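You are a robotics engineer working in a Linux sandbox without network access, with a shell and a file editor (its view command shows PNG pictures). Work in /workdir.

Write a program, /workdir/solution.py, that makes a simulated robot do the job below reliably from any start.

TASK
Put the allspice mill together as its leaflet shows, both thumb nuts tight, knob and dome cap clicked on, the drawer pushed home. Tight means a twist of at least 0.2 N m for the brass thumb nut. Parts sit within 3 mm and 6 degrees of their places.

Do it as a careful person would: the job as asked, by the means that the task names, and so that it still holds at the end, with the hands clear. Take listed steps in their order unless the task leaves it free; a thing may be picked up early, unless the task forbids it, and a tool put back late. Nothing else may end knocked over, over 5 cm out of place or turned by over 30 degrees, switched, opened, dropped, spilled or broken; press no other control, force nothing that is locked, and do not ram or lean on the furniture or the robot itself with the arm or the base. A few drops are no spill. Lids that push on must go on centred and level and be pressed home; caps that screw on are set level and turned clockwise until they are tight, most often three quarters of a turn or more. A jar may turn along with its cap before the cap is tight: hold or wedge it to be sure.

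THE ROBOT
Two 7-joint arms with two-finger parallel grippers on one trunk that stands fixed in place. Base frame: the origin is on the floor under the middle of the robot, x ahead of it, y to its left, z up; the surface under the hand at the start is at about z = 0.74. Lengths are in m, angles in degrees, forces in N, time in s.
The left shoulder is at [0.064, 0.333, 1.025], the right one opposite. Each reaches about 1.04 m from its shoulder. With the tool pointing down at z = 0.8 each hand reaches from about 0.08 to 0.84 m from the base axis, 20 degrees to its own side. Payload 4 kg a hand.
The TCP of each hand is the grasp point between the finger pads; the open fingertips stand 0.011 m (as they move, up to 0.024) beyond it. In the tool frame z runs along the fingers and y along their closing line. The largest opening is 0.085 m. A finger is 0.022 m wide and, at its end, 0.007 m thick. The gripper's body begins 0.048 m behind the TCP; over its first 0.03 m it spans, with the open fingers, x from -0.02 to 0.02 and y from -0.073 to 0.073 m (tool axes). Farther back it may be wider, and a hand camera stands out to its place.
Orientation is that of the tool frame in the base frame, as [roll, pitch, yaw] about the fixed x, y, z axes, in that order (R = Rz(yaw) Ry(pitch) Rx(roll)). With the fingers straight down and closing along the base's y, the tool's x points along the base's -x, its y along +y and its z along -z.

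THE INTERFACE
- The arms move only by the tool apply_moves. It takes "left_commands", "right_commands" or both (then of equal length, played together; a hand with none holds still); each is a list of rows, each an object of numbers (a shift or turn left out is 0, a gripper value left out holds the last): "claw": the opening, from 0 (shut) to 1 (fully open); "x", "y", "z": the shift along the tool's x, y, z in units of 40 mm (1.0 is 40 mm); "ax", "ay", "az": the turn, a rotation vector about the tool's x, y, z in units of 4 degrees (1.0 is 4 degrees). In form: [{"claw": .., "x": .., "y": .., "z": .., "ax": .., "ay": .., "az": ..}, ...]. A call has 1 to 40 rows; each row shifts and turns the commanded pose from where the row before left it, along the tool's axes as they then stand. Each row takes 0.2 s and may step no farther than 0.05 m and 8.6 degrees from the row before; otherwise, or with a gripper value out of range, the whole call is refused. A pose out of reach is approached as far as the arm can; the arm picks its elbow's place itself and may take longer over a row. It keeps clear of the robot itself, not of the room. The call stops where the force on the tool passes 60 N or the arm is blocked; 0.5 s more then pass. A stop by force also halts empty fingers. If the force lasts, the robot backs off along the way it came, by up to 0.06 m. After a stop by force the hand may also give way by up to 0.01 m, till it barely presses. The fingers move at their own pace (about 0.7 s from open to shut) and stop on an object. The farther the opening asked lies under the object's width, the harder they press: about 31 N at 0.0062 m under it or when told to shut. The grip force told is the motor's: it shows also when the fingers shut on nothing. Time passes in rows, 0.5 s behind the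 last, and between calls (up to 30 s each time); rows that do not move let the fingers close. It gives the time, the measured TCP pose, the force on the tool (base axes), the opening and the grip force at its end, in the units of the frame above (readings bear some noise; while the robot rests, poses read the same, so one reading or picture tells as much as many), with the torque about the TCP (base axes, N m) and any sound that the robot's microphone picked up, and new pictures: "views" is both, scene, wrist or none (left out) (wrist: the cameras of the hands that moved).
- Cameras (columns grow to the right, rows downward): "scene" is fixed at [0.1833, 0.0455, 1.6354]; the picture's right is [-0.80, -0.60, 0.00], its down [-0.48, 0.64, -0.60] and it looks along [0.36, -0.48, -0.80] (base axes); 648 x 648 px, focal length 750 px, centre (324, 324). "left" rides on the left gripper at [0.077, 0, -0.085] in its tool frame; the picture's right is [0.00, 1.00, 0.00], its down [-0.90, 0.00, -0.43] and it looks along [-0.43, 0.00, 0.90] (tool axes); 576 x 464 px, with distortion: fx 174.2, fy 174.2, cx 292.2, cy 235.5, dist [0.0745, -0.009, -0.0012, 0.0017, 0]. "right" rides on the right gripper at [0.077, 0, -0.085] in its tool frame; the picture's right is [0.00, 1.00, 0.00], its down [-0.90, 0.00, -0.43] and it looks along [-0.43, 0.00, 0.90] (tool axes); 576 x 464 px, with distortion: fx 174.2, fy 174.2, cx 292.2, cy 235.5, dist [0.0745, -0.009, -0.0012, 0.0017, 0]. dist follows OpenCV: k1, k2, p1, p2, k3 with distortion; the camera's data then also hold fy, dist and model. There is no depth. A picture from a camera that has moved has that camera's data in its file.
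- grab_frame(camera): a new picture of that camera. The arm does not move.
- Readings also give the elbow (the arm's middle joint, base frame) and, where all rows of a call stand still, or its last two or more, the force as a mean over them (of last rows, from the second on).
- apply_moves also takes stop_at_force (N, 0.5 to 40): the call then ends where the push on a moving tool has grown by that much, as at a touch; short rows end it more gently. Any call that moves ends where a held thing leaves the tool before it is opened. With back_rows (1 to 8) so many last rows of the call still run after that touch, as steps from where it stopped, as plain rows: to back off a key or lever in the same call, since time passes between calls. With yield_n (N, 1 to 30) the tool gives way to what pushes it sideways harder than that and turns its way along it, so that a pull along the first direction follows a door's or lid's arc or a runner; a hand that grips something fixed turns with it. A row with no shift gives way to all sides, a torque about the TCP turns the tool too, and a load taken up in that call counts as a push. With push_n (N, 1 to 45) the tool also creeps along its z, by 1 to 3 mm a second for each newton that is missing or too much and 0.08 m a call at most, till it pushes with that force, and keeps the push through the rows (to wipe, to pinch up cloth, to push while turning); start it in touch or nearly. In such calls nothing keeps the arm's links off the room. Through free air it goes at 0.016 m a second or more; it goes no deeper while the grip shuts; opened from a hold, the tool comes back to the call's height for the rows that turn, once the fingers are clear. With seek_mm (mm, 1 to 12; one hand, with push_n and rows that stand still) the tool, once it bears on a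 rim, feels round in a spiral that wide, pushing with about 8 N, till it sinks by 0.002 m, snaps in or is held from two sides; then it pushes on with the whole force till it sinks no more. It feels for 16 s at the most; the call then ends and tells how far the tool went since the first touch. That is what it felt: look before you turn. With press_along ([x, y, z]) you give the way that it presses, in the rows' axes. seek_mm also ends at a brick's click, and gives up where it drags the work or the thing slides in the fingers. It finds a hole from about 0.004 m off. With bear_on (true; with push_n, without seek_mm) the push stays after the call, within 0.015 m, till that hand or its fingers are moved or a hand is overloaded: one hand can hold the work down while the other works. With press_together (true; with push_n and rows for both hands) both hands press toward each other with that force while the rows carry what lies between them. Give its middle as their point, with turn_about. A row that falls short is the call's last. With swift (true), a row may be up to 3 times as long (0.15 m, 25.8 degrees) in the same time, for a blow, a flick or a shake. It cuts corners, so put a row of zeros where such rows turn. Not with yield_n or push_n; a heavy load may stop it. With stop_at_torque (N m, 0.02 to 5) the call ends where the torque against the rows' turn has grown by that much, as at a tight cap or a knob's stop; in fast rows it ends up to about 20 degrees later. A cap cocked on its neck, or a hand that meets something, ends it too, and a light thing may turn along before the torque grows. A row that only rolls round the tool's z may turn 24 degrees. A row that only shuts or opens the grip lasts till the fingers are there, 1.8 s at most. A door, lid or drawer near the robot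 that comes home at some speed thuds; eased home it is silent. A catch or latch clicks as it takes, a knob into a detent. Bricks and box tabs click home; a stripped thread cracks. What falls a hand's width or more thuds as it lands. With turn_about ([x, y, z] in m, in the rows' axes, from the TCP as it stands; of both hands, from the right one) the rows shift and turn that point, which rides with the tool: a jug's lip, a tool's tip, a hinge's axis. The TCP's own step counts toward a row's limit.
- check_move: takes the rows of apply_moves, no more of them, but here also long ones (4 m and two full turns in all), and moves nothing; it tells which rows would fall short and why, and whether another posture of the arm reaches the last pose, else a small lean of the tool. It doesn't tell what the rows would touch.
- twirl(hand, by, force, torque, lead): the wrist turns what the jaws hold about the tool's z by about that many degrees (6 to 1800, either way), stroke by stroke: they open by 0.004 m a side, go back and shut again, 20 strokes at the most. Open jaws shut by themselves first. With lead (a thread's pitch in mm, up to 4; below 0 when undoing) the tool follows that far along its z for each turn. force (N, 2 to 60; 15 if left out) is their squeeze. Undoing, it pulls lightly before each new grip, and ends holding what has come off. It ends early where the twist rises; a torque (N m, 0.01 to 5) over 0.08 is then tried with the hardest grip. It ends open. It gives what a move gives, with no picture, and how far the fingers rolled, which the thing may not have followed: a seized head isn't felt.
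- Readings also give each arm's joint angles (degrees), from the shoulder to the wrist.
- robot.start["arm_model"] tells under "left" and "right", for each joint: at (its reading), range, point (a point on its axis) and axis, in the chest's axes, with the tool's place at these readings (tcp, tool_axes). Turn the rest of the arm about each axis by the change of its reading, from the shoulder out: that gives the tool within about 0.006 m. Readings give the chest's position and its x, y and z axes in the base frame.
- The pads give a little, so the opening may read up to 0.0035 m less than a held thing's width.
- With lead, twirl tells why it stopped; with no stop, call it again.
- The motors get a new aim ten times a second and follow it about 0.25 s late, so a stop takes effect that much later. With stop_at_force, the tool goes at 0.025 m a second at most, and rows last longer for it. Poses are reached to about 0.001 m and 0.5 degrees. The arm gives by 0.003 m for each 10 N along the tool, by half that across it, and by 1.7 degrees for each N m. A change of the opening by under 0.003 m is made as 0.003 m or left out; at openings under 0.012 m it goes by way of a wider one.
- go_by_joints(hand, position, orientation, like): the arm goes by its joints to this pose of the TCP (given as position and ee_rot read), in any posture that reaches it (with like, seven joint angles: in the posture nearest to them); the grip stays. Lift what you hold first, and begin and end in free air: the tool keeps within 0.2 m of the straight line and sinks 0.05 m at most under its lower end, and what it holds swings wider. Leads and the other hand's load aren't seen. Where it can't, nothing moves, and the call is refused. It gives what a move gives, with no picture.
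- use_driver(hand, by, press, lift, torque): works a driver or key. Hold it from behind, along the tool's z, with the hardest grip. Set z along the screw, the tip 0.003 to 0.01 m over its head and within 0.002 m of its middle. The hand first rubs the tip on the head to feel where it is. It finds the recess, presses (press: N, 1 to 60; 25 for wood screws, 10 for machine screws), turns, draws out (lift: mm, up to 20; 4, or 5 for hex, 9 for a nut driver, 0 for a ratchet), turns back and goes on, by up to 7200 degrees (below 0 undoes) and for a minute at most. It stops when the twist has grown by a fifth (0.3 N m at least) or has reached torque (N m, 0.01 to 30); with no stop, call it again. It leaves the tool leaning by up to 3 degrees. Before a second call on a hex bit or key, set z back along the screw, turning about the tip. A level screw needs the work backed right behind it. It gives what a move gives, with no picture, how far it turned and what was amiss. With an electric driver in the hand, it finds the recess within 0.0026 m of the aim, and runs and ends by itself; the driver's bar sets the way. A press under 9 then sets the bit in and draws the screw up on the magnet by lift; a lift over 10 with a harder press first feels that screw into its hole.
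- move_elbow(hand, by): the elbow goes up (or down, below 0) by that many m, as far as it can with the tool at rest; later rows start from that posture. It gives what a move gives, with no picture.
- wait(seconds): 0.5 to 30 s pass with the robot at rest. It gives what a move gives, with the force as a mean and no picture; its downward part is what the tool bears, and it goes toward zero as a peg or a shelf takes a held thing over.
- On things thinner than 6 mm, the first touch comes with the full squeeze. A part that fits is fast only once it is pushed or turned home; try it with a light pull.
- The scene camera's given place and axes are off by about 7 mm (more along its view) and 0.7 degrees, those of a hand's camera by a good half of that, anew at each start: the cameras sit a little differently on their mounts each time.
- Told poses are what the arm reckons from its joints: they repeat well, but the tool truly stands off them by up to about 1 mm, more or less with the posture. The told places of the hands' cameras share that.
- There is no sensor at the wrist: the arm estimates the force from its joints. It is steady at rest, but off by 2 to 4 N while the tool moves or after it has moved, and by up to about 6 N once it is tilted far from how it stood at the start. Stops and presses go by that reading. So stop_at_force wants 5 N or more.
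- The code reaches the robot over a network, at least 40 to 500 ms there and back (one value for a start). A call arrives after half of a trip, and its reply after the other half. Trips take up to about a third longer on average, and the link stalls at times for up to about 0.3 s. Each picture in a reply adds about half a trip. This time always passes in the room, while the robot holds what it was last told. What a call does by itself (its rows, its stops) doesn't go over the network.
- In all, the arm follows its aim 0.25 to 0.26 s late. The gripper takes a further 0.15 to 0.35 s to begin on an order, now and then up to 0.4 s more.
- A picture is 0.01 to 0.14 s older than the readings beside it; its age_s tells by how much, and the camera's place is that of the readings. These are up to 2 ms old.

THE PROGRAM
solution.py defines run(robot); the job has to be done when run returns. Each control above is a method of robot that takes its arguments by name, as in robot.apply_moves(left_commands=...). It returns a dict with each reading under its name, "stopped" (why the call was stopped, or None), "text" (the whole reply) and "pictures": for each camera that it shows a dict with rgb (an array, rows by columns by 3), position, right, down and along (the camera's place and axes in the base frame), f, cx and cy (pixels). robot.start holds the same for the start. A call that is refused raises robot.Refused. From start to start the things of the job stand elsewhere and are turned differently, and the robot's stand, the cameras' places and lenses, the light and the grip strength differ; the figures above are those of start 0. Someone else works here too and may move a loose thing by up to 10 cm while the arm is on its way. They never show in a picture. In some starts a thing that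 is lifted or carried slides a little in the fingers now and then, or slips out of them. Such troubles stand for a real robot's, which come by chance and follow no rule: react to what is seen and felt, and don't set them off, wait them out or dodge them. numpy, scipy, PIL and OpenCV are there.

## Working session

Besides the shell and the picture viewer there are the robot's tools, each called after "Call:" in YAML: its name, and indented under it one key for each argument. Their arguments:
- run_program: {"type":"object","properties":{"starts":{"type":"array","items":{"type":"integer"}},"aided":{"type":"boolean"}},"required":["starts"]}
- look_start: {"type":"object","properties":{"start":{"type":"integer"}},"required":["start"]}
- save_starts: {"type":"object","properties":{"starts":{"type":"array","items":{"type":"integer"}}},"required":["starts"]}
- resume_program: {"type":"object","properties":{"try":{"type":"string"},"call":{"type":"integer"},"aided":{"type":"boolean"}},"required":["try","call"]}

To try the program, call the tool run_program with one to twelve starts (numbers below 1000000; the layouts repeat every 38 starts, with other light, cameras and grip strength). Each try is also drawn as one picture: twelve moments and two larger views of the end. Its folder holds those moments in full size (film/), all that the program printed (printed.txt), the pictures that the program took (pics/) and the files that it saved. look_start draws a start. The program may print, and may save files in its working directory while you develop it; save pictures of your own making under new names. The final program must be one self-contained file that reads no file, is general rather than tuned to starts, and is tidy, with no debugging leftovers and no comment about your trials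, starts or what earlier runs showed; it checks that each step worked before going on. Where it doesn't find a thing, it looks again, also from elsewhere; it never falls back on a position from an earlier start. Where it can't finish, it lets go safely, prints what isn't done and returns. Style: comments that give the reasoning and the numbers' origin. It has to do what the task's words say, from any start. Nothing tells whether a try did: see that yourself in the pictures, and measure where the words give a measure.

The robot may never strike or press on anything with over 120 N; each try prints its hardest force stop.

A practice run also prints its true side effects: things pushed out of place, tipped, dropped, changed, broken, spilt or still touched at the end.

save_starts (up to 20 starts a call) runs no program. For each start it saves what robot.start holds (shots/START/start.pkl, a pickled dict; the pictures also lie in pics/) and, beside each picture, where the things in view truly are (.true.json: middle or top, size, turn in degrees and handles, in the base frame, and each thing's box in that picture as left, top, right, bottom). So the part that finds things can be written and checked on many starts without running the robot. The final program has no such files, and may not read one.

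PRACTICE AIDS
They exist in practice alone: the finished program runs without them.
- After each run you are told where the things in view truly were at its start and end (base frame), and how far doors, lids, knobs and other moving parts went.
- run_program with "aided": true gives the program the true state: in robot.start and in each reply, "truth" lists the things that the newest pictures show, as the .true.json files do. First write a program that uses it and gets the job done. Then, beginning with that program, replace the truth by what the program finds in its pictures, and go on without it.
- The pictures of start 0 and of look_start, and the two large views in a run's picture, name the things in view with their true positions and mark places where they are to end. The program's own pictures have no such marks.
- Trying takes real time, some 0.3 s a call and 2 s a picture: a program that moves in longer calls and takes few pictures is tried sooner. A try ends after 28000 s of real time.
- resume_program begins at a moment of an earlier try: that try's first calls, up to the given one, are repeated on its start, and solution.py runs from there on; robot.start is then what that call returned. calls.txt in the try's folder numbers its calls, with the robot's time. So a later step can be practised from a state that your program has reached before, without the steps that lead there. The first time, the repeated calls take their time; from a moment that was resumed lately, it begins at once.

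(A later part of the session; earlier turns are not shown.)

```bash
cd /workdir; cat src/g_recognise.py src/h_grips.py
```

```text
# ---------------------------------------------------------------------------
# Telling the parts apart
# ---------------------------------------------------------------------------

TABLE = 740.0  # its stated height; the box's pictures give it more closely

# foot: above the table, where the part is laid out; levels: heights of its clearest edges; period: the turn after
# which it looks the same (0 if round); least: the merit under which a match is taken for something else (lower for
# parts with thin or faint edges); tints: as `tint` gives them, for brass also with the light mirrored in it.
Look = collections.namedtuple('Look', 'foot levels period least tints')
LOOKS = dict(
    box=Look(0, (67.5,), 180, 0.42, [(-0.70, 0.14, 0.05)]),
    burr=Look(0, (20,), 0, 0.38, [(-0.57, -0.01, 0.03)]),
    spindle=Look(5, (11,), 0, 0.24, [(-0.31, -0.01, 0.07)]),
    hopper=Look(0, (46,), 0, 0.42, [(-0.96, 0.38, -0.30)]),
    bridge=Look(23, (7.7,), 180, 0.55, [(-0.64, -0.17, 0.28)]),
    nut=Look(0, (13.7,), 0, 0.53, [(-0.17, 0.10, -0.58), (0.1, 0.0, -0.3), (0.3, -0.15, 0.05)]),
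    bush=Look(0, (20,), 0, 0.43, [(-0.26, 0.12, -0.53), (0.0, 0.0, -0.3)]),
    ring=Look(0, (13.7,), 0, 0.45, [(-0.81, 0.66, 0.10)]),
    crank=Look(0, (4.5, 13.7), 360, 0.34, [(-0.05, -0.09, 0.18)]),
    cap=Look(0, (13.7,), 0, 0.52, [(-1.07, -0.05, 0.13)]),
    knob=Look(0, (20,), 0, 0.55, [(-0.75, 0.16, 0.01)]),
    drawer=Look(0, (39,), 180, 0.40, [(-0.75, 0.15, -0.14)]),
)
TINT_SPREAD = np.array([0.2, 0.06, 0.12])
BORED = 'nut', 'bush', 'ring', 'crank'  # they show a dark hole from above


def hole_mark(views, name, T):
    """How much darker the middle of a part's top is than the rest; a hole gives 0.5 or more."""
    shape = SHAPES[name]
    r, z = (7, 13.7) if name == 'crank' else (0.72 * shape.radius, shape.height + 0.1)
    return contrast(views, shape, T, [(r, 0, z), (-r, 0, z), (0, r, z), (0, -r, z)], [(0, 0, z)])


def recognise(views, name, T, reach=3.0, hidden_by=()):
    """Fit a part near T. Gives how surely it is that part, from its edges, colour and marks, and its pose."""
    shape, look = SHAPES[name], LOOKS[name]
    outlines = best_outlines(views, shape, T, hidden_by)
    T, merit = fit_upright(outlines, T, reach, 4 if look.period else 0)
    if not merit:
        return 0.0, T
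    merit -= min(0.03 * np.mean(((tint(outlines, T) - look.tints) / TINT_SPREAD) ** 2, axis=1).min(), 0.4)
    seen_in = [o.view for o in outlines]
    if name in (*BORED, 'cap', 'knob') and (hole := hole_mark(seen_in, name, T)) is not None:
        merit -= np.clip(0.45 - hole if name in BORED else hole - 0.3, 0, 0.3)
    if name == 'drawer':  # its brass knob is yellower than what lies to either side of it
        knob = contrast(seen_in, shape, T, [(x, -45, 31.5) for x in (-3, 0, 3)], [(x, -45, 31) for x in around(20)], 1)
        merit -= np.clip(0.3 - (knob or 0), 0, 0.3)
    return merit, T


def opening_mark(views, T):
    """How much darker the middle of the box's -y wall is than its sides: over 0.1 at the opening, about 0 at the back."""
    walls, middle = ([(x, -57.8, z) for x in xs for z in (18, 26)] for xs in ((-48, -38, 38, 48), (-12, 0, 12)))
    mark = contrast(views, SHAPES['box'], T, walls, middle)
    return 0.08 if mark is None else mark


def lug_turn(views, T):
    """The burr's pose, turned to its two small lugs: they are less yellow than the table on either side of them."""
    a, marks = np.radians(np.arange(360)), np.zeros(360)
    tops = np.array([np.c_[r * np.cos(a), r * np.sin(a), 6.2 + 0 * a] for r in (21.5, 22.8)])
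    for outline in best_outlines(views, SHAPES['burr'], T, count=6):
        view = outline.view
        uv = view.project(apply(T, tops))
        yellow = (np.log(sample(view.rgb.astype(np.float32), uv) + 25) @ CHANNELS[1]).mean(axis=0)
        yellow = ndimage.uniform_filter1d(yellow, 9, mode='wrap')
        hidden = Shape(cylinder(20.7, 0, 20.5)).hides(tops[0], apply(inv(T), view.camera[:3, 3]))
        hidden = ndimage.maximum_filter1d(hidden | (sample(view.free, uv, cv2.INTER_NEAREST)[0] == 0), 29, mode='wrap')
        left, right = (np.roll(yellow, side) - yellow for side in around(14))  # a lug is 16 degrees wide
        marks += (np.minimum(left, right) + np.abs(left - right) / 4) * ~hidden / outline.scale ** 2
    return T @ flat(yaw=wrap(np.argmax(ndimage.gaussian_filter1d(marks[:180] + marks[180:], 2, mode='wrap')), 180))


def sightings(plan, name, table):
    """Places in the plan where the part may be, with their merits, the likeliest first."""
    look, found = LOOKS[name], []
    count = 3 if name in ('box', 'hopper', 'bridge', 'drawer') else 10  # little else looks like the large parts
    for _, T in plan.candidates(SHAPES[name], table + look.foot, look.levels, look.period, count):
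        found.append(recognise(plan.views, name, T))
        if name == 'drawer':  # its rim looks the same from either end
            found.append(recognise(plan.views, name, T @ flat(0, 20.5, 0, 180), 6))
    return sorted((f for f in found if f[0] >= look.least), key=lambda f: -f[0])


def stereo_points(a, b, table):
    """Points above the table, from two views that were taken side by side at the same height.

    Laid on the table's plane, the two pictures differ only by a shift along the line between the cameras,
    and the shift grows with a point's height."""
    eye, other = a.camera[:3, 3], b.camera[:3, 3]
    frame = flat(eye[0], eye[1], table, np.degrees(np.arctan2(*(other - eye)[1::-1])))
    xs, ys = np.meshgrid(np.arange(-560, 480, CELL), np.arange(-480, 480, CELL))
    ground = apply(frame, np.dstack([xs, ys, 0 * xs]))
    pictures, free = [], []
    for view in (a, b):
        uv = view.project(ground)
        pictures.append(np.uint8(np.log(sample(view.rgb, uv) + 25.0) * 100 - 320))
        free.append(sample(view.free, uv, cv2.INTER_NEAREST) * (apply(inv(view.camera), ground)[..., 2] > 100))
    # 92 cells of shift are a height of about 220 mm.
    matcher = cv2.StereoSGBM_create(-4, 96, 5, P1=300, P2=2400, disp12MaxDiff=1, preFilterCap=31,
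                                    uniquenessRatio=15, speckleWindowSize=60, speckleRange=2)
    shift = matcher.compute(*pictures) / 16
    sharp = np.abs(cv2.Scharr(pictures[0], cv2.CV_32F, 1, 0, scale=1 / 32)).max(axis=2) > 4  # more than wood grain
    j, i = np.nonzero((shift > 1) & sharp & (free[0] > 0))
    both = free[1][j, (i - shift[j, i]).astype(int)] > 0
    ground, shift = ground[j[both], i[both]], shift[j[both], i[both]] * CELL
    return ground + (shift / (shift + norm(other - eye)))[:, None] * (eye - ground)


def relief(views, table):
    """The tops of everything that stands on the table, one point for each 5 mm square."""
    clouds = [stereo_points(a, b, table) for a, b in zip(views, views[1:]) if 60 < apart(a.camera, b.camera) < 130]
    low, high = np.array([*BENCH, (table + 8, table + 240)]).T + [(50, -50, 0), (50, 150, 0)]
    votes = np.zeros(np.int32((high - low) / 5) + 1, np.uint8)
    for points in clouds:
        votes[tuple(np.int32((points[((points > low) & (points < high)).all(axis=1)] - low) / 5).T)] += 1
    # A mismatch is seen in one pair only: keep the patches in which several pairs agree.
    patches, _ = ndimage.label(votes, np.ones((3, 3, 3)))
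    real = np.bincount(patches[votes > 1], minlength=patches.max() + 1) >= 3
    tops = (real[patches] * (np.arange(votes.shape[2]) + 1)).max(axis=2)
    i, j = np.nonzero(tops)
    return low + 5 * np.c_[i + 0.5, j + 0.5, tops[i, j] - 0.5]


# ---------------------------------------------------------------------------
# Choosing how to hold a part
# ---------------------------------------------------------------------------

# width: between the pads; tip: the fingertips' height above the part's foot; floor: the least height of their
# corners, to clear what the part is set into; closing: the tool's yaw on the part (None: any); y: where along it.
Grip = collections.namedtuple('Grip', 'width tip floor closing y', defaults=(1.5, None, 0))
GRIPS = dict(
    box=Grip(48, 69, 69),  # by its collar
    burr=Grip(40, 9, 8.5, 0),  # between the lugs, above the collar
    spindle=Grip(8, 70),
    hopper=Grip(56.5, 40),  # so high that the palm stays clear of the spindle's top
    bridge=Grip(24, 1.5, 1.5, 0),
    nut=Grip(26, 3),
    bush=Grip(19, 9.5, 9.5),
    ring=Grip(34, 2),
    crank=Grip(20, 2, 1.5, 0),  # by its hub
    cap=Grip(17.5, 4),
    knob=Grip(25, 9),
    drawer=Grip(57.5, 14, 1.5, 90, -30.3),  # by the ends of its front
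)
GAP = 8  # between each open finger and the part
HOVER = 55  # above a grip: the open fingers then clear the tallest loose part, and the camera sees it from near


class Part:
    def __init__(self, name, T):
        self.name, self.shape, self.T = name, SHAPES[name], T
        self.home = T  # where it can be put back
        self.lost = False
        self.rims = np.vstack([s.edges(1e4 * UP, 4.0)[:, :3] for s in self.shape.solids] + [self.shape.points])

    @property
    def points(self):
        return apply(self.T, self.rims)


def grip_pose(name, yaw, tilt):
    """The tool's pose in the frame of a part that it holds."""
    grip = GRIPS[name]
    # A tilted finger touches the part near its lower corner, which must stay above the floor.
    touch = (5 * np.sign(tilt), 0, fingertip(grip.width))
    height = max(grip.tip, grip.floor + 6 * abs(np.sin(np.radians(tilt))))
    return tool_pose((0, grip.y, height), yaw, tilt) @ pose(np.negative(touch))


def crowding(T, width, points, lifts=(0, 20, 45, 80)):
    """A cost for how near the hand comes to these points when it is lowered to T; under 1 is comfortable."""
    points = points[norm(points[:, :2] - T[:2, 3] + 60 * T[:2, 2]) < 150]
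    if not len(points):
        return 0.0
    local = apply(inv(T), np.vstack([points - lift * UP for lift in lifts]))
    solids = [*gripper_blocks(width), Block((40, 100), around(25), (-110, -70)), cylinder(45, -330, -70)]  # camera, wrist
    gaps = np.array([solid.distance(local).min() for solid in solids])
    return float(np.sum(np.clip(1 - gaps / 12, 0, None) ** 2 / 4 + np.clip(-gaps, 0, None)))
```

```bash
cd /workdir; cat src/i_bench.py; cat tmp/dbg.py tmp/mock.py
```

```text
# ---------------------------------------------------------------------------
# What stands where, and moving about above it
# ---------------------------------------------------------------------------

LOOKOUT = 250  # above the table: the camera sees half of the bench, and the fingers clear the mill and the signs


class Trouble(Exception):
    """A step didn't work, but may when it is tried again."""


class Bench:
    def __init__(self, hand):
        self.hand = hand
        self.table = TABLE
        self.parts, self.clutter = [], np.zeros((0, 3))
        self.held, self.hold = None, None  # the part in the hand, and its pose in the tool's frame

    def part(self, name):
        return next(p for p in self.parts if p.name == name)

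    def obstacles(self, *without):
        return np.vstack([self.clutter] + [p.points for p in self.parts if p not in without])

    def travel(self, goal, width=None, yaw=None, look=True):
        """Go up, across at a height that clears all near the way, and down to the goal."""
        hand, yaw = self.hand, self.hand.yaw_at(goal) if yaw is None else yaw
        if apart(hand.T, goal) < 12 and abs(yaw - hand.yaw) < 10:
            poses = between(hand.T, hand.within_reach(goal))
        else:
            points, way = self.obstacles(self.held), (goal - hand.T)[:2, 3]
            off = points[:, :2] - hand.T[:2, 3]
            off -= np.clip(off @ way / max(way @ way, 1), 0, 1)[:, None] * way
            hanging = 30 if self.held is None else max(hand.T[2, 3] - apply(hand.T @ self.hold, self.held.rims)[:, 2].min(), 30)
            height = points[norm(off) < 115, 2].max(initial=self.table) + hanging + 15  # the camera stands out by 100
            up, over = (moved(T, max(height - T[2, 3], 0) * UP) for T in (hand.T, goal))
            poses = [hand.T]
            for start_yaw, end, end_yaw in ((hand.yaw, up, hand.yaw), (hand.yaw, over, yaw), (yaw, goal, yaw)):
                poses += hand.swing(poses[-1], start_yaw, end, end_yaw)
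                poses.append(poses[-1])  # a row's pause, or the arm would cut the corner
            poses = poses[1:-1]
        arrived = hand.follow(poses, width, look)
        self.check_hold()
        if not arrived:
            raise Trouble(f'the arm stopped on its way ({hand.stopped})')

    def check_hold(self):
        """The pads give by up to 3.5 mm; a narrower opening means that the part is gone."""
        if self.held and self.hand.width < GRIPS[self.held.name].width - 5:
            part, self.held = self.held, None
            part.T, part.lost = self.hand.T @ self.hold, True
            raise Trouble(f'the {part.name} slipped out of the fingers')

    def look_from(self, T):
        self.travel(self.hand.within_reach(T), OPEN)
        return self.hand.view()

    def sweep(self):
        """Pictures of the whole bench, about 90 mm apart: along a near line, and back along an arc at full reach."""
        height, stops = self.table + LOOKOUT, []
        for y in np.linspace(-90, -720, 8):
            stops.append(tool_pose((420, y, height), 90))
        for bearing in np.linspace(-30, 26, 8):
            stops.append(tool_pose(apply(flat(*self.hand.shoulder[:2], height, bearing), (655, 0, 0)), 90 + bearing))
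        return [self.look_from(T) for T in stops]

    def survey(self):
        """Measure the camera's mount, and find all parts and whatever else stands about."""
        views = self.sweep()
        self.use_mount(mount_of(finger_sight(views)[1]), views)
        tops = self.clutter = relief(views, self.table)
        boxes = sightings(Plan(views), 'box', self.table)
        if not boxes:
            raise Trouble("the mill's box wasn't found")
        B = boxes[0][1]
        self.parts = [Part('box', B)]
        middle = self.hand.middle_yaw(B)
        close = [self.look_from(tool_pose(apply(B, (0, 0, 185)), middle + turn) @ flat(10)) for turn in (-100, 0, 100)]
        views += close
        B = fit_upright(best_outlines(close, SHAPES['box'], B), B, 5, 2)[0]
        B = max(B, B @ flat(yaw=180), key=lambda T: opening_mark(views, T))
        mount, B = calibrate(views, close + [o.view for o in best_outlines(views[:-3], SHAPES['box'], B)], B)
        self.use_mount(mount, views)
        self.table, self.parts = B[2, 3], [Part('box', B)]
        plan = Plan(views)
        found = [(merit, name, T) for name in LOOKS if name != 'box' for merit, T in sightings(plan, name, self.table)]
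        for _, name, T in sorted(found, key=lambda f: -f[0]):  # where two parts claim a thing, the surer one gets it
            if sum(p.name == name for p in self.parts) < 1 + (name == 'nut') and self.is_free(T):
                self.parts.append(Part(name, lug_turn(views, T) if name == 'burr' else T))
        self.clutter = tops
        for part in self.parts:
            self.forget_clutter(part)

    def use_mount(self, mount, views):
        self.hand.mount = mount
        for view in views:
            view.mount = mount

    def is_free(self, T, *without):
        """Whether no known part takes up this place."""
        return all(p.shape.distance(apply(inv(p.T), T[:3, 3] + 3 * UP)) > 3 and apart(p.T, T) > 12
                   for p in self.parts if p not in without)

    def forget_clutter(self, part):
        """Take a part's own points out of the clutter; stereo smears them by some 10 mm."""
        hull = cv2.convexHull(part.points[:, :2].astype(np.float32))
        inside = np.array([cv2.pointPolygonTest(hull, tuple(p), True) for p in self.clutter[:, :2].tolist()])
        self.clutter = self.clutter[(inside < -12) | (self.clutter[:, 2] < part.T[2, 3] + 2)]

    def spot(self, part, view):
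        """Measure a part's place in a near picture; tells whether it is still there."""
        merit, T = recognise([view], part.name, part.T, 9)
        if merit < LOOKS[part.name].least:
            return False
        T = recognise([view], part.name, T, 1)[1]
        part.T = lug_turn([view], T) if part.name == 'burr' else T
        return True

    def search(self, part):
        """Find a part that isn't where it was: first near by, from three sides, then on the whole bench."""
        place = np.r_[part.T[:2, 3], self.table + 210]
        middle = self.hand.middle_yaw(part.T)
        views = [self.look_from(tool_pose(place, middle + turn) @ flat(-20)) for turn in (-110, 0, 110)]
        for region in ([(c - 170, c + 170) for c in place[:2]], BENCH):
            if region is BENCH:
                views += self.sweep()
            plan, foot = Plan(views, region), LOOKS[part.name].foot
            for table in {self.table, self.table - foot}:  # on the stand, or off it
                for _, T in sightings(plan, part.name, table):
                    if self.is_free(T, part):
                        part.T = part.home = lug_turn(views, T) if part.name == 'burr' else T
                        part.lost = False
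                        return
        raise Trouble(f"the {part.name} wasn't found")


# ---- debugging aids, not part of the final program
import pickle, traceback, time as _time
np.set_printoptions(precision=2, suppress=True, linewidth=200)
_N={'walnut mill box':'box','ring burr':'burr','burr spindle':'spindle','copper hopper':'hopper','iron bridge':'bridge','brass bush':'bush','red grind ring':'ring','steel crank':'crank','catch drawer':'drawer','brass thumb nut':'nut','black dome cap':'cap','walnut crank knob':'knob'}
_LOG=open('log.txt','w'); _SHOTS=[]; _J=[None]
def P(*a):
    h=_J[0].hand
    print(f"{h.reply['clock']:.0f}", *a, file=_LOG, flush=True)
def V6(T): return np.r_[T[:3,3],turn_of(T)]
class Spy:
    def __init__(s,r): s.r=r; s.start=r.start; s.Refused=r.Refused; s.n=0
    def __getattr__(s,k):
        f=getattr(s.r,k)
        def g(**kw):
            rep=f(**kw); s.n+=1
            o={a:b for a,b in kw.items() if 'commands' not in a and a!='press_along'}
            rows=kw.get('right_commands') or []
            t=rep.get('text','')
            extra=' | '.join(l for l in t.split('\n') if not l.startswith(('left_','right_','clock','chest','truth')) and l.strip() and 'pics/' not in l and 'joints allow' not in l)[:400].replace('the force on the tool changed by as much as was asked; the commanded pose now lies on the rows\' line, as far along as the tool got','FORCE').replace(' (right hand)','')
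            print(f"    #{s.n} {rep.get('clock')} {k} n={len(rows)} {'claw=%.0f'%(rows[0]['claw']*85) if rows and 'claw' in rows[0] else ''} {o} ->", np.array(rep.get('right_position',[0]))*1000, rep.get('right_ee_rot'), 'F',rep.get('right_mean force',rep.get('right_ft_force')),'T',rep.get('right_wrist_torque'),'w',rep.get('right_width'),rep.get('right_grasp_force'),'J',np.round(rep.get('right_joint angles',[0])).astype(int),extra, file=_LOG, flush=True)
            if k=='twirl': print('      twirl keys',{a:b for a,b in rep.items() if not a.startswith(('left_','right_','chest','truth','text','pictures'))},file=_LOG)
            return rep
        return g
def shot(tag,view,items):
    uvs=[]
    for shape,T,hid,held in items:
        o=Outline(view,shape,T,hid,held)
        if len(o.points): uvs.append(o.draw(T)[0])
    if not uvs: return
    size=300; a=uvs[0]; lo=a.min(0)-14; hi=a.max(0)+14; c=(lo+hi)/2; S=size/(hi-lo).max()
    M=np.array([[S,0,size/2-c[0]*S],[0,S,size/2-c[1]*S]])
    im=cv2.warpAffine(view.rgb[...,::-1].copy(),M,(size,size),flags=cv2.INTER_CUBIC); im=(255*(im/255.)**0.7).astype(np.uint8)
    for uv,col in zip(uvs,((0,255,0),(255,0,255),(255,255,0))):
        for p in uv@M[:,:2].T+M[:,2]:
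            if abs(p).max()<5000: cv2.circle(im,(int(round(p[0]*4)),int(round(p[1]*4))),3,col,-1,cv2.LINE_AA,2)
    cv2.putText(im,tag,(3,14),0,0.45,(255,255,255),1,cv2.LINE_AA)
    cv2.imwrite(f'z{len(_SHOTS):03d}_{tag.split()[0]}_{tag.split()[1]}.jpg',im,[1,92]); _SHOTS.append(tag)
def keep(tag,j,view,**more):
    d=dict(tag=tag,clock=j.hand.reply['clock'],view={k:(cv2.imencode('.png',v)[1] if k=='rgb' else v) for k,v in view.__dict__.items() if k not in('field','free')},parts=[(p.name,p.T,p in j.placed,p is j.held) for p in j.parts],hold=j.hold,truth=j.hand.reply.get('truth'),**more)
    pickle.dump(d,open('views.pkl','ab'))
def wrapm(cls,name):
    def deco(f):
        orig=getattr(cls,name); setattr(cls,name,lambda s,*a,**k:f(orig,s,*a,**k))
    return deco
def true_of(j,part):
    c=[t for t in j.hand.reply.get('truth') or [] if _N.get(t['name'])==part.name]
    if not c: return ''
    t=min(c,key=lambda t:norm(np.array(t['centre'][:2])*1000-part.T[:2,3]))
    return f"truth {np.array(t['centre'])*1000} foot {t['foot_top_z'][0]*1000:.0f} yaw {t['yaw']} tilt {t['tilt']}"
@wrapm(Bench,'survey')
def _(o,j):
    o(j); P('mount',V6(inv(TOLD_MOUNT)@j.hand.mount),'table %.1f'%j.table,'bias',np.median(j.hand.biases,axis=0),'cpu %.0f'%_time.process_time())
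    P(' '.join(f'{p.name} {p.T[0,3]:.0f},{p.T[1,3]:.0f},{yaw_of(p.T):.0f};' for p in j.parts))
    pickle.dump(dict(parts=[(p.name,p.T) for p in j.parts],clutter=j.clutter,table=j.table,mount=j.hand.mount,start={k:v for k,v in j.hand.robot.start.items() if k!='pictures'}),open('bench.pkl','wb'))
@wrapm(Bench,'spot')
def _(o,j,part,view):
    keep('spot',j,view,name=part.name); T=part.T; r=o(j,part,view)
    m=recognise([view],part.name,part.T,1)[0]
    P('spot',part.name,r,'merit %.2f'%m,'moved',(part.T-T)[:3,3],'%.1f'%yaw_of(inv(T)@part.T),'tool yaw %.0f tilt %.0f'%(j.hand.yaw,j.hand.tilt),true_of(j,part))
    shot(f'spot {part.name} {m:.2f}',view,[(part.shape,part.T,(),False)]); return r
@wrapm(Handling,'measure_hold')
def _(o,j,view):
    keep('hold',j,view,name=j.held.name); H=j.hold; m=o(j,view); pads=flat(z=fingertip(j.hand.width)-5)
    P('hold',j.held.name,'q %.2f'%m,V6(inv(pads)@j.hold@inv(H)@pads),'w %.1f'%j.hand.width,'tool yaw %.0f tilt %.0f'%(j.hand.yaw,j.hand.tilt))
    shot(f'hold {j.held.name} {m:.2f}',view,[(j.held.shape,view.tool@j.hold,[(Shape(*gripper_blocks(GRIPS[j.held.name].width)),view.tool)],True)]); return m
@wrapm(Job,'measure_box')
def _(o,j,view):
    B=j.box.T; m=o(j,view); P('box q %.2f'%m,(j.box.T-B)[:2,3],'%.2f'%yaw_of(inv(B)@j.box.T)); return m
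@wrapm(Job,'measure_seat')
def _(o,j,step,view):
    d=o(j,step,view)
    if step.on:
        c=j.part(step.on); P('seat off (box frame)',d@j.box.T[:3,:3],step.on,V6(inv(j.box.T)@c.T)); shot(f'on {step.name}',view,[(c.shape,c.T,j.in_the_way(view,c),False)])
    return d
@wrapm(Handling,'sink')
def _(o,j,seat,*a):
    n=j.hand.robot.n; r=o(j,seat,*a); P('sink',j.held.name,r,'calls',j.hand.robot.n-n,'off (tool frame xy, z)',np.r_[((j.hand.T@j.hold-seat)[:3,3]@j.hand.T[:3,:3])[:2],(j.hand.T@j.hold-seat)[2,3]]); return r
@wrapm(Job,'height_above')
def _(o,j,part,view):
    keep('check',j,view,name=part.name); r=o(j,part,view); P('check',part.name,'dz %.1f q %.2f'%r,true_of(j,part))
    shot(f'check {part.name} {r[0]:.1f} {r[1]:.2f}',view,[(part.shape,moved(part.T,r[0]*UP),j.in_the_way(view,part),False)]); return r
@wrapm(Job,'box_way')
def _(o,j):
    w=o(j); P('box way',w and ((w[-1]-j.box.T)[:2,3],yaw_of(inv(j.box.T)@w[-1]))); return w
_ti=Trouble.__init__
def _t(s,m): P('TROUBLE',m); _ti(s,m)
Trouble.__init__=_t
def run(robot):
    j=_J[0]=Job(Spy(robot))
    try: j.run()
    except Exception: traceback.print_exc(file=_LOG); print(traceback.format_exc()[-300:])
    P('end cpu %.0f'%_time.process_time()); _LOG.close()

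def resumed(robot,folder,placed,held=None):
    """A Job in the state of an earlier try: `placed` steps done, maybe the next part in the hand."""
    b=pickle.load(open(f'/workdir/runs/{folder}/bench.pkl','rb')); spy=Spy(robot); spy.start={**b['start'],**robot.start}
    j=_J[0]=Job(spy); j.hand.yaw=j.hand.yaw_at(j.hand.T); j.hand.mount=b['mount']; j.table=b['table']; j.clutter=b['clutter']
    j.parts=[Part(n,T) for n,T in b['parts']]; j.part('spindle').T[:3,:3]=j.part('bridge').T[:3,:3]
    for step in STEPS[:placed]:
        p=min((p for p in j.parts if p.name==step.name and p not in j.placed),key=lambda p:apart(p.T,j.seats(step)[0]))
        p.T=moved(j.seats(step)[0],(0,0,-6*(step.name=='nut'))); j.placed.append(p)
    return j
import sys,os,pickle; sys.path.insert(0,'/workdir'); os.makedirs('/tmp/mock',exist_ok=True); os.chdir('/tmp/mock')
import solution as S, numpy as np
from solution import *
L=pickle.load(open('/workdir/runs/013_start8/log.pkl','rb'))
class R:
    class Refused(Exception): pass
    def __init__(s):
        s.start=pickle.load(open('/workdir/shots/8/start.pkl','rb')); s.T=read_pose(s.start,'right'); s.w=85; s.t=0; s.j7=-150
    def rep(s):
        return dict({'right_joint angles':[0]*6+[s.j7]},clock=s.t,right_position=s.T[:3,3]/1000,right_ee_rot=Rotation.from_matrix(s.T[:3,:3]).as_euler('xyz',degrees=True),right_ft_force=[0,0,0],right_wrist_torque=[0,0,0],right_width=s.w/1000,stopped=None,text='snap twist')
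    def apply_moves(s,right_commands=(),**k):
        assert len(right_commands)<=40
        for r in right_commands:
            sh=np.array([r[a] for a in 'xyz'])*40; tu=np.array([r['a'+a] for a in 'xyz'])*4
            assert norm(sh)<=50 and (norm(tu)<=8.6 or norm(tu[:2])+norm(sh)<1e-6 and norm(tu)<=24),(sh,tu)
            s.T=s.T@pose(sh,tu); s.t+=.2; s.j7-=tu[2]
            if 'claw' in r: w=r['claw']*85; s.w=w+8 if w<s.w-12 and w<60 else w
        s.t+=.8
        return s.rep()
    def twirl(s,**k): return s.rep()
n=[0]
def view(h):
    i=n[0]; n[0]+=1
    r=L[[0,1,2,3,4,5,6,7,9,10,11,12,13,14,15,16,17,18,19][i]][1] if i<19 else min(L,key=lambda l:apart(read_pose(l[1],'right'),h.T))[1]
    v=View(r['pictures']['right'],85,h.mount); h.biases.append(np.zeros(3))
    if i>=19: v.tool=h.T
    return v
Hand.view=view
Bench.spot=lambda *a:True
Bench.check_hold=lambda *a:None
_h=Job.measure_hold
def mh(j,v): H=j.hold; _h(j,v); j.hold=H; return 1
Job.measure_hold=mh
_b=Job.measure_box
def mb(j,v): B=j.box.T; _b(j,v); j.shift_mill(B); return 1
Job.measure_box=mb
S.run(R())
```

```bash
cd /workdir; cat src/j_job.py
```

```text
# ---------------------------------------------------------------------------
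# Handling parts
# ---------------------------------------------------------------------------

class Handling(Bench):
    def choose_grip(self, part, goals, cost_at_goal):
        """The tool's pose on the part that suits best, both where the part lies and at one of the goals."""
        grip, best = GRIPS[part.name], (np.inf, None)
        points = np.vstack([self.obstacles(part), part.points[part.rims[:, 2] > grip.tip + 40]])
        yaws = range(0, 360, 15) if grip.closing is None else (grip.closing, grip.closing + 180)
        for tilt in (0, -10, 10, -20, 20, -30, 30, -40):
            if (lean := abs(tilt) / 10) > best[0]:
                break
            known = {}
            for yaw in yaws:
                G = grip_pose(part.name, yaw, tilt)
                cost = lean + self.hand.strain(part.T @ G, HOVER) + crowding(part.T @ G, grip.width + 2 * GAP, points)
                keys = [round(yaw_of(inv(goals[0]) @ goal) + yaw) % 360 for goal in goals]
                known.update({key: cost_at_goal(goal @ G) for key, goal in zip(keys, goals) if key not in known})
                cost += min(known[key] for key in keys)
                if cost < best[0]:
                    best = cost, G
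        return best[1]

    def take(self, part, goals, cost_at_goal):
        """Look at the part from just above, until it is where it was thought to be; then grip it."""
        hand, width = self.hand, GRIPS[part.name].width
        for _ in range(5):
            if part.lost:
                self.search(part)
            G, thought = self.choose_grip(part, goals, cost_at_goal), part.T
            self.travel(moved(part.T @ G, HOVER * UP), width + 2 * GAP)
            part.lost = not self.spot(part, hand.view())
            if not part.lost and apart(thought, part.T) < 5 and abs(yaw_of(inv(thought) @ part.T)) < 10:
                break
        else:
            raise Trouble(f"the {part.name} couldn't be made out")
        goal = part.T @ G
        if self.lower(moved(goal, 15 * UP)):
            self.lower(goal)
        if norm((hand.T - goal)[:3, 3]) < 2.5:
            hand.grip(width - 10)  # 6 mm under the width gives the full squeeze
            if -4.5 < hand.width - width < 2:
                # The pads centre the part and square it up; along them it stays as it stood.
                off = inv(hand.T) @ goal
                keeps_turn = GRIPS[part.name].closing is None or part.name == 'burr'
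                self.held, self.hold = part, pose(off[:3, 3] * (1, 0, 1), turn_of(off) * (0, 1, keeps_turn)) @ inv(G)
                return
        self.let_go(width)
        raise Trouble(f"the {part.name} wasn't gripped")

    def lower(self, goal, force=6, way=-UP):
        """Line up with the goal, then go to it gently along `way`. Tells whether nothing was met.

        The estimated force drifts, so a stop only counts if the hand gets no farther on a second try."""
        hand = self.hand
        for attempt in range(4):
            left = (goal - hand.T)[:3, 3] @ way
            start = moved(goal, -max(left - 1, 0) * way) if attempt == 0 else hand.T
            poses = between(hand.T, start, 4) + between(start, moved(start, ((goal - start)[:3, 3] @ way) * way), 4)
            if hand.follow(poses, stop_at_force=force):
                return True
            self.check_hold()
            if hand.stopped == 'out of reach':
                raise Trouble("the arm doesn't reach")
            if not 1.5 < (goal - hand.T)[:3, 3] @ way < left - 1.5:
                break
        return False

    def sink(self, seat, rims, slack, seek=3):
        """Lower the held part to within `slack` of the seat, feeling for the hole wherever it bears on a rim."""
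        hand, goal = self.hand, seat @ inv(self.hold)

        def left():
            return (hand.T - goal)[2, 3]

        hand.go(moved(goal, (rims[0] + 12) * UP))
        # Halts just above each rim show how far the arm has strayed, which the next leg takes out.
        for height in (*np.add(rims, 3), -1.5):
            if not self.lower(moved(goal, height * UP)):
                break
        for _ in range(3):
            if (before := left()) <= slack:
                break
            hand.stay(3, push_n=9, seek_mm=seek, press_along=(-hand.T[2, :3]).tolist())
            self.check_hold()
            if left() > before - 1:
                break
        return left() <= slack

    def rise(self, by, **options):
        hand = self.hand
        return hand.follow(hand.swing(hand.T, hand.yaw, moved(hand.T, by * UP), hand.yaw), **options)

    def let_go(self, width, rise=HOVER):
        self.held = None
        self.hand.grip(width + 2 * GAP)
        self.rise(rise, look=True)

    def measure_hold(self, view):
        """See how the part sits between the pads. It can slide along them and turn about the line of the squeeze."""
        part, width = self.held, GRIPS[self.held.name].width
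        T, pads = view.tool @ self.hold, view.tool @ flat(z=fingertip(width) - 5)
        fingers = [(Shape(*gripper_blocks(width)), view.tool)]
        outline = [Outline(view, part.shape, T, fingers, held=True)]
        found, match = fit(outline, T, (0.5, 0.2, 0.15, 0.2, 0.5, 0), frame=pads)
        slid = fit(outline, T, (5, 0.2, 5, 0.2, 10, 0), (12, 0, 12, 0, 24, 0), pads)[0]
        slid, other = fit([Outline(view, part.shape, slid, fingers, held=True)], slid, (3, 0.2, 3, 0.2, 5, 0), frame=pads)
        self.hold = inv(view.tool) @ (slid if other > match + 0.06 else found)
        return max(match, other)

    def put_back(self):
        """Set the held part down where it was taken from."""
        part = self.held
        turns = (0,) if LOOKS[part.name].period or part.name in ('burr', 'spindle') else range(0, 360, 30)
        home = min((part.home @ flat(yaw=yaw) for yaw in turns), key=lambda T: self.hand.strain(T @ inv(self.hold)))
        self.travel(moved(home @ inv(self.hold), HOVER * UP))
        self.measure_hold(self.hand.view())
        self.sink(home, (7,), 3)
        part.T = home
        self.let_go(GRIPS[part.name].width)


# ---------------------------------------------------------------------------
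# The job
# ---------------------------------------------------------------------------

# The leaflet's steps. place: of the part's foot in the box's frame; period: the turn after which it fits again;
# rims: how far above its place it has to pass a rim, a pin or a stud; on: the part that shows where that is.
Step = collections.namedtuple('Step', 'name place period rims on', defaults=(None,))
STEPS = (
    Step('burr', (0, 0, 68), 180, (7,)),
    Step('spindle', (0, 0, 57), 90, (31, 11)),
    Step('hopper', (0, 0, 68), 15, (107, 7)),
    Step('bridge', (0, 0, 114), 180, (61, 19)),
    Step('nut', (POST, 0, 128), 15, (5,)),
    Step('nut', (-POST, 0, 128), 15, (5,)),
    Step('bush', (0, 0, 114), 15, (61, 8), 'bridge'),
    Step('ring', (0, 0, 134), 15, (41,), 'bush'),
    Step('crank', (0, 0, 149.7), 360, (25,), 'ring'),
    Step('cap', (0, 0, 164), 15, (11,), 'crank'),
    Step('knob', (PIN, 0, 154.5), 15, (14,), 'crank'),
    Step('drawer', (0, -31, 10), 360, (0,)),
)
SIGHT = 25  # above the first touch: from there the camera sees past the held part
THREAD = 6  # a nut drops onto its stud this far above the bridge, and has to be turned the rest of the way
DRAWER_OUT = pose((0, -93, 2.2))  # from its place: clear of the box, and midway between the opening's floor and top
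DRAWER_IN = pose((0, -16, 2.2))  # as far as the fingers can go before they meet the box's top


class Job(Handling):
    def __init__(self, robot):
        super().__init__(Hand(robot))
        self.placed = []

    @property
    def box(self):
        return self.part('box')

    def seats(self, step):
        return [self.box.T @ flat(*step.place, yaw) for yaw in range(0, 360, step.period)]

    def seat_cost(self, step, tool, points):
        """The cost of setting a part into its place with the tool at this pose."""
        if step.name == 'drawer':
            return self.drawer_cost(self.box.T, tool, points)
        return self.hand.strain(tool, step.rims[0] + SIGHT) + crowding(tool, GRIPS[step.name].width + GAP, points)

    def drawer_cost(self, B, tool, points):
        ends = [moved(tool, B[:3, :3] @ shift[:3, 3]) for shift in (DRAWER_OUT, DRAWER_IN)]
        facing_out = 5 * (tool[:3, 0] @ B[:3, 1] > 0)  # the camera must look toward the opening
        return facing_out + sum(self.hand.strain(T, 40) + crowding(T, GRIPS['drawer'].width + GAP, points) for T in ends)

    # --- The box's place

    def workable(self, B):
        """Whether the upright hand reaches all over a box that stands at B, with room in front for the drawer."""
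        tops = [(0, 0, 260), (POST, 0, 185), (-POST, 0, 185), (PIN, 0, 225)]  # the tool's highest working places
        if min(self.hand.spare(tool_pose(place, 0)) for place in apply(B, tops)) < 5:
            return False
        x, y, _ = apply(inv(B), self.clutter).T
        if np.any((np.abs(x) < 45) & (-190 < y) & (y < -70)):
            return False
        seat = B @ flat(*STEPS[-1].place)
        return any(self.drawer_cost(B, seat @ grip_pose('drawer', 90, tilt), self.clutter) < 2 for tilt in (0, -10, 10))

    def box_way(self):
        """The shortest shift and then turn that bring the box to a workable place, and touch nothing."""
        B, points = self.box.T, self.obstacles(self.box)
        points = points[norm(points[:, :2] - B[:2, 3]) < 350]

        def room(T):
            return np.abs(apply(inv(T), points)[:, :2]).max(axis=1).min(initial=999) - 70

        for margin in (20, 8):  # 20 mm leaves room for a finger beside a loose part
            for x, y, turn in sorted(grid((160, 20), (160, 20), (135, 15)), key=lambda c: norm(c[:2]) + abs(c[2]) / 2):
                shifted = moved(B, (x, y, 0))
                goal = shifted @ flat(yaw=turn)
                if room(goal) > margin and self.workable(goal):
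                    way = between(B, shifted, 10) + between(shifted, goal, turn_step=4)
                    if min(map(room, way)) > min(6, room(B) - 1):
                        return way
        return None

    def shift_box(self):
        """Carry the box by its collar, just off the table, to where it can be worked on."""
        hand, box = self.hand, self.box
        if self.workable(box.T) or not (way := self.box_way()):
            return
        start, turn = box.T, yaw_of(inv(box.T) @ way[-1])

        def cost(tool):
            wound = abs(hand.yaw_at(tool) - hand.yaw_at(start @ inv(way[-1]) @ tool) - turn) > 90
            return 50 * wound + hand.strain(tool, HOVER) + crowding(tool, GRIPS['box'].width + GAP, self.clutter)

        self.take(box, way[-1:], cost)
        if apart(start, box.T) > 5:
            self.let_go(GRIPS['box'].width)
            raise Trouble('the box has been moved')
        gripped = hand.T
        # Under the box's 17 N the arm sags by about 8 mm.
        hand.go(moved(gripped, 11 * UP), 2)
        lifted = hand.T
        arrived = hand.follow([T @ inv(start) @ lifted for T in way], stop_at_force=20)
        hand.go(moved(hand.T, -11 * UP), 2)
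        box.T = box.home = flat(*(hand.T @ self.hold)[:2, 3], self.table, yaw_of(hand.T @ self.hold))
        self.let_go(GRIPS['box'].width, 80)
        box.lost = not self.spot(box, hand.view())
        if box.lost or not arrived:
            raise Trouble("the box couldn't be shifted")

    # --- Looking at the mill

    def in_the_way(self, view, *without):
        """The shapes that may hide something on the mill."""
        shapes = [(p.shape, p.T) for p in (self.box, *self.placed) if p not in without]
        return shapes + ([(self.held.shape, view.tool @ self.hold)] if self.held else [])

    def outline(self, view, part):
        return [Outline(view, part.shape, part.T, self.in_the_way(view, part))]

    def measure_box(self, view):
        """Measure the box anew from the posture in which the arm is about to work, so that the arm's errors cancel."""
        B, match = fit_upright(self.outline(view, self.box), self.box.T, 5, 2)
        if match > 0.3:
            self.shift_mill(B)
        return match

    def shift_mill(self, B):
        change = B @ inv(self.box.T)
        for part in (self.box, *self.placed):
            part.T = change @ part.T

    def measure_seat(self, step, view):
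        """How far the place stands off, as the parts beneath it have play and the crank sags."""
        if step.on is None:
            return np.zeros(3)
        part = self.part(step.on)
        if step.on == 'crank':
            T, match = fit(self.outline(view, part), part.T, (1.5, 1, 0.3, 0, 3, 4), (3, 2, 0, 0, 6, 8))
        else:
            T, match = fit_upright(self.outline(view, part), part.T, 2)
        if match < 0.3:
            return np.zeros(3)
        part.T, rim = T, np.add(step.place, (0, 0, step.rims[0]))
        beneath = next(s.place for s in STEPS if s.name == step.on)
        return (apply(T, rim - beneath) - apply(self.box.T, rim)) * (1, 1, step.name == 'knob')

    def height_above(self, part, view):
        """How far above its place a part shows in the picture, and how well it matches there."""
        T, match = fit(self.outline(view, part), part.T, (0.3, 0.3, 10, 0, 0, 0), (0, 0, 15, 0, 0, 0))
        return T[2, 3] - part.T[2, 3], match

    # --- Setting a part in

    def aim(self, step, offset):
        """Bring the held part to `offset` from its place, and measure both there. Gives the place."""
        hand, points = self.hand, self.obstacles(self.held)
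        for _ in range(3):
            tools = [T @ inv(self.hold) for T in self.seats(step)]
            index = np.argmin([self.seat_cost(step, T, points) + abs(hand.yaw_at(T) - hand.yaw) / 900 for T in tools])
            thought = self.seats(step)[index] @ offset @ inv(self.hold)
            self.travel(thought)
            view = hand.view()
            self.measure_hold(view)
            self.measure_box(view)
            seat = moved(self.seats(step)[index], self.measure_seat(step, view))
            change = inv(thought) @ seat @ offset @ inv(self.hold)
            if norm(change[:3, 3]) < 10 and norm(turn_of(change)) < 5:
                break
        return seat

    def set_in(self, step):
        hand, part = self.hand, self.held
        for seek in (3, 4, 5):
            seat = self.aim(step, flat(z=step.rims[0] + SIGHT))
            if step.name in ('cap', 'knob'):
                if self.sink(seat, step.rims, 5, seek) and self.snap():
                    return seat
            elif self.sink(seat, step.rims, 3 if step.name in ('nut', 'hopper') else 1.5, seek):
                return seat
            self.rise(seat[2, 3] + step.rims[0] + 8 - (hand.T @ self.hold)[2, 3])
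        raise Trouble(f"the {part.name} doesn't go into its place")

    def snap(self):
        """Push the cap or the knob over its pin until it clicks."""
        hand = self.hand
        for force in (15, 22, 30):
            hand.go(moved(hand.T, -12 * UP), 1.5, stop_at_force=force)
            if 'snap' in hand.reply['text']:
                return True
        return False

    def screw_down(self, nut):
        hand, grip = self.hand, GRIPS['nut']
        self.held = None
        hand.grip(grip.width + GAP)
        height = nut.T[2, 3] + grip.tip + fingertip(grip.width)
        for _ in range(4):
            hand.go(tool_pose((*nut.T[:2, 3], height), hand.yaw), 10)
            hand.note(hand.robot.twirl(hand='right', by=1800, force=20, torque=0.35, lead=1))
            height = max(hand.T[2, 3], nut.T[2, 3] + grip.tip + fingertip(grip.width) - THREAD)
            if hand.stopped or 'twist' in hand.reply['text'] or 'tight' in hand.reply['text']:
                break
        nut.T = moved(nut.T, -THREAD * UP)

    def slide_in(self, step):
        hand, drawer = self.hand, self.held
        seat = self.aim(step, DRAWER_OUT)
        inward = seat[:3, 1]
        for offset in (pose((0, 8, 0)) @ DRAWER_OUT, DRAWER_IN):
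            self.lower(seat @ offset @ inv(self.hold), way=inward)
        drawer.T = hand.T @ self.hold
        self.let_go(GRIPS['drawer'].width, 45)
        hand.grip(0)
        pushing = seat @ tool_pose((0, -52.3 - 11, 14 + fingertip(0)), yaw_of(inv(seat) @ hand.T @ inv(FINGERS_DOWN)))
        behind = moved(pushing, -26 * inward)
        hand.go(moved(behind, 45 * UP))
        self.lower(behind)
        self.lower(moved(pushing, 4 * inward), 8, inward)
        drawer.T = seat
        hand.go(behind)
        self.rise(100, look=True)

    def do(self, step):
        hand = self.hand
        part = min((p for p in self.parts if p.name == step.name and p not in self.placed),
                   key=lambda p: apart(p.T, self.seats(step)[0]))
        points = self.obstacles(part)
        self.take(part, self.seats(step), lambda tool: self.seat_cost(step, tool, points))
        if step.name == 'drawer':
            return self.slide_in(step)
        part.T = self.set_in(step)
        if step.name == 'bridge':  # the crank's weight will lean the spindle to +x, so use up the play the other way
            hand.go(moved(part.T @ inv(self.hold), -1.2 * self.box.T[:3, 0]))
        self.placed.append(part)
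        if step.name == 'nut':
            self.screw_down(part)
        self.let_go(GRIPS[part.name].width, max(step.rims[0], 40))
        self.height_above(part, hand.view())

    def attempt(self, action, *arguments):
        """Try something a few times, starting with an empty hand each time."""
        for tries_left in (3, 2, 1, 0):
            try:
                if self.held:
                    self.put_back()
                return action(*arguments)
            except Trouble:
                if not tries_left:
                    raise

    def run(self):
        left = read_pose(self.hand.robot.start, 'left')
        self.hand.robot.apply_moves(left_commands=rows_through(left, between(left, tool_pose((350, 300, 1120), 0))))
        self.attempt(self.survey)
        self.part('spindle').T[:3, :3] = self.part('bridge').T[:3, :3]
        self.attempt(self.shift_box)
        for step in STEPS:
            self.attempt(self.do, step)
```

```bash
cd /workdir; cat tools/lg.sh tools/zm.py tools/viz.py tools/build.py tmp/x2.py; ls shots/8 shots/8/pics
```

```text
# lg.sh folder from to [width]: the calls between two log lines
sed -n "/$2/,/$3/p" /workdir/runs/$1/log.txt | sed -e 's/apply_moves //' -e 's/^    //' -e "s/'//g" -e 's/  */ /g' -e 's/, /,/g' | cut -c1-${4:-300}
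# montage of debug crops: zm.py cols size glob...
import sys,glob,cv2,numpy as np
cols,size=int(sys.argv[1]),int(sys.argv[2]); fs=[f for g in sys.argv[3:] for f in sorted(glob.glob(g))]
ims=[]
for f in fs:
    im=cv2.resize(cv2.imread(f),(size,size),interpolation=cv2.INTER_AREA); cv2.putText(im,f.split('/')[-2].split('start')[-1],(3,size-5),0,0.4,(0,255,255),1,cv2.LINE_AA); ims.append(im)
while len(ims)%cols: ims.append(ims[0]*0)
cv2.imwrite('/workdir/tmp/m.png',np.vstack([np.hstack(ims[i:i+cols]) for i in range(0,len(ims),cols)])); print(len(fs))
import sys; sys.path.insert(0,'/workdir'); sys.path.insert(0,'/workdir/tools')
import mill
from mill import *
import pickle
from mont import mont
from data import load
np.set_printoptions(precision=2,suppress=True,linewidth=170)
NAMES={'walnut mill box':'box','ring burr':'burr','burr spindle':'spindle','copper hopper':'hopper','iron bridge':'bridge','brass bush':'bush','red grind ring':'ring','steel crank':'crank','catch drawer':'drawer','brass thumb nut':'nut','black dome cap':'cap','walnut crank knob':'knob'}
def tpose(t):
    n=NAMES[t['name']]; c=np.array(t['centre'])*1000
    T=flat(c[0],c[1],t['foot_top_z'][0]*1000,t['yaw'])
    if n=='crank': T=T@flat(-35.5)
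    return n,T
def truths(r): return [tpose(t) for t in r.get('truth') or [] if t['name'] in NAMES]
def calmount(c): return TOLD_MOUNT@pose(np.array(c[:3])*1000,np.degrees(c[3:6]))
def mkview(r,mount=TOLD_MOUNT): return View(r['pictures']['right'],r['right_width']*1000,mount)
def crop(view,uvs,size=300,gamma=0.7,pad=6,cols=((0,255,0),(255,0,255),(255,255,0),(0,0,255)),both=False):
    a=np.vstack(uvs[:1]); lo=a.min(0)-pad; hi=a.max(0)+pad; c=(lo+hi)/2; S=size/(hi-lo).max()
    M=np.array([[S,0,size/2-c[0]*S],[0,S,size/2-c[1]*S]])
    im=cv2.warpAffine(view.rgb[...,::-1].copy(),M,(size,size),flags=cv2.INTER_CUBIC)
    im=(255*(im/255.)**gamma).astype(np.uint8); raw=im.copy()
    for uv,col in zip(uvs,cols):
        for p in uv@M[:,:2].T+M[:,2]:
            if abs(p).max()<5000: cv2.circle(im,(int(round(p[0]*4)),int(round(p[1]*4))),3,col,-1,cv2.LINE_AA,2)
    return np.hstack([raw,im]) if both else im
def kept(path):
    f=open(path+'/views.pkl','rb'); out=[]
    while True:
        try: d=pickle.load(f)
        except EOFError: return out
        v=View.__new__(View); v.__dict__.update(d['view']); v.rgb=cv2.imdecode(v.rgb,1); d['view']=v; out.append(d)
import glob,sys
def source(extra=()):
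    return ''.join(open(f).read() for f in sorted(glob.glob('/workdir/src/[a-y]_*.py'))+list(extra))
if __name__=='__main__':
    open('/workdir/mill.py','w').write(source())
    if len(sys.argv)>1: open('/workdir/solution.py','w').write(source(sys.argv[1:]))
def run(robot):
    j=resumed(robot,'015_start2',3); h=j.hand
    try:
        h.go(moved(h.T,-10*UP),2,stop_at_force=9)
        if h.T[2,3]>880: h.stay(3,push_n=12,yield_n=2,press_along=[0,0,1])
        if h.T[2,3]>880: h.stay(3,push_n=9,seek_mm=5)
        b=j.part('bridge'); b.T=j.seats(STEPS[3])[0]; j.placed.append(b); j.let_go(24,61)
        for step in STEPS[4:]: j.attempt(step)
        # how much twist do the nuts take?
        nut=j.placed[5]
        T=tool_pose(nut.T[:3,3]+27.5*UP,yaw_of(j.box.T)); T=min(T,T@flat(yaw=180),key=h.strain)
        j.travel(moved(T,40*UP),36); j.lower(T)
        for tq in (0.35,0.6,1.0,2.0): h.note(h.robot.twirl(hand='right',by=60,force=20,torque=tq,lead=1))
        j.let_go(26,60)
    except Exception: traceback.print_exc(file=_LOG)
    _LOG.close()
shots/8:
pics
start.pkl

shots/8/pics:
000_left.json
000_left.png
000_left.true.json
000_right.json
000_right.png
000_right.true.json
000_scene.json
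000_scene.png
000_scene.true.json
```

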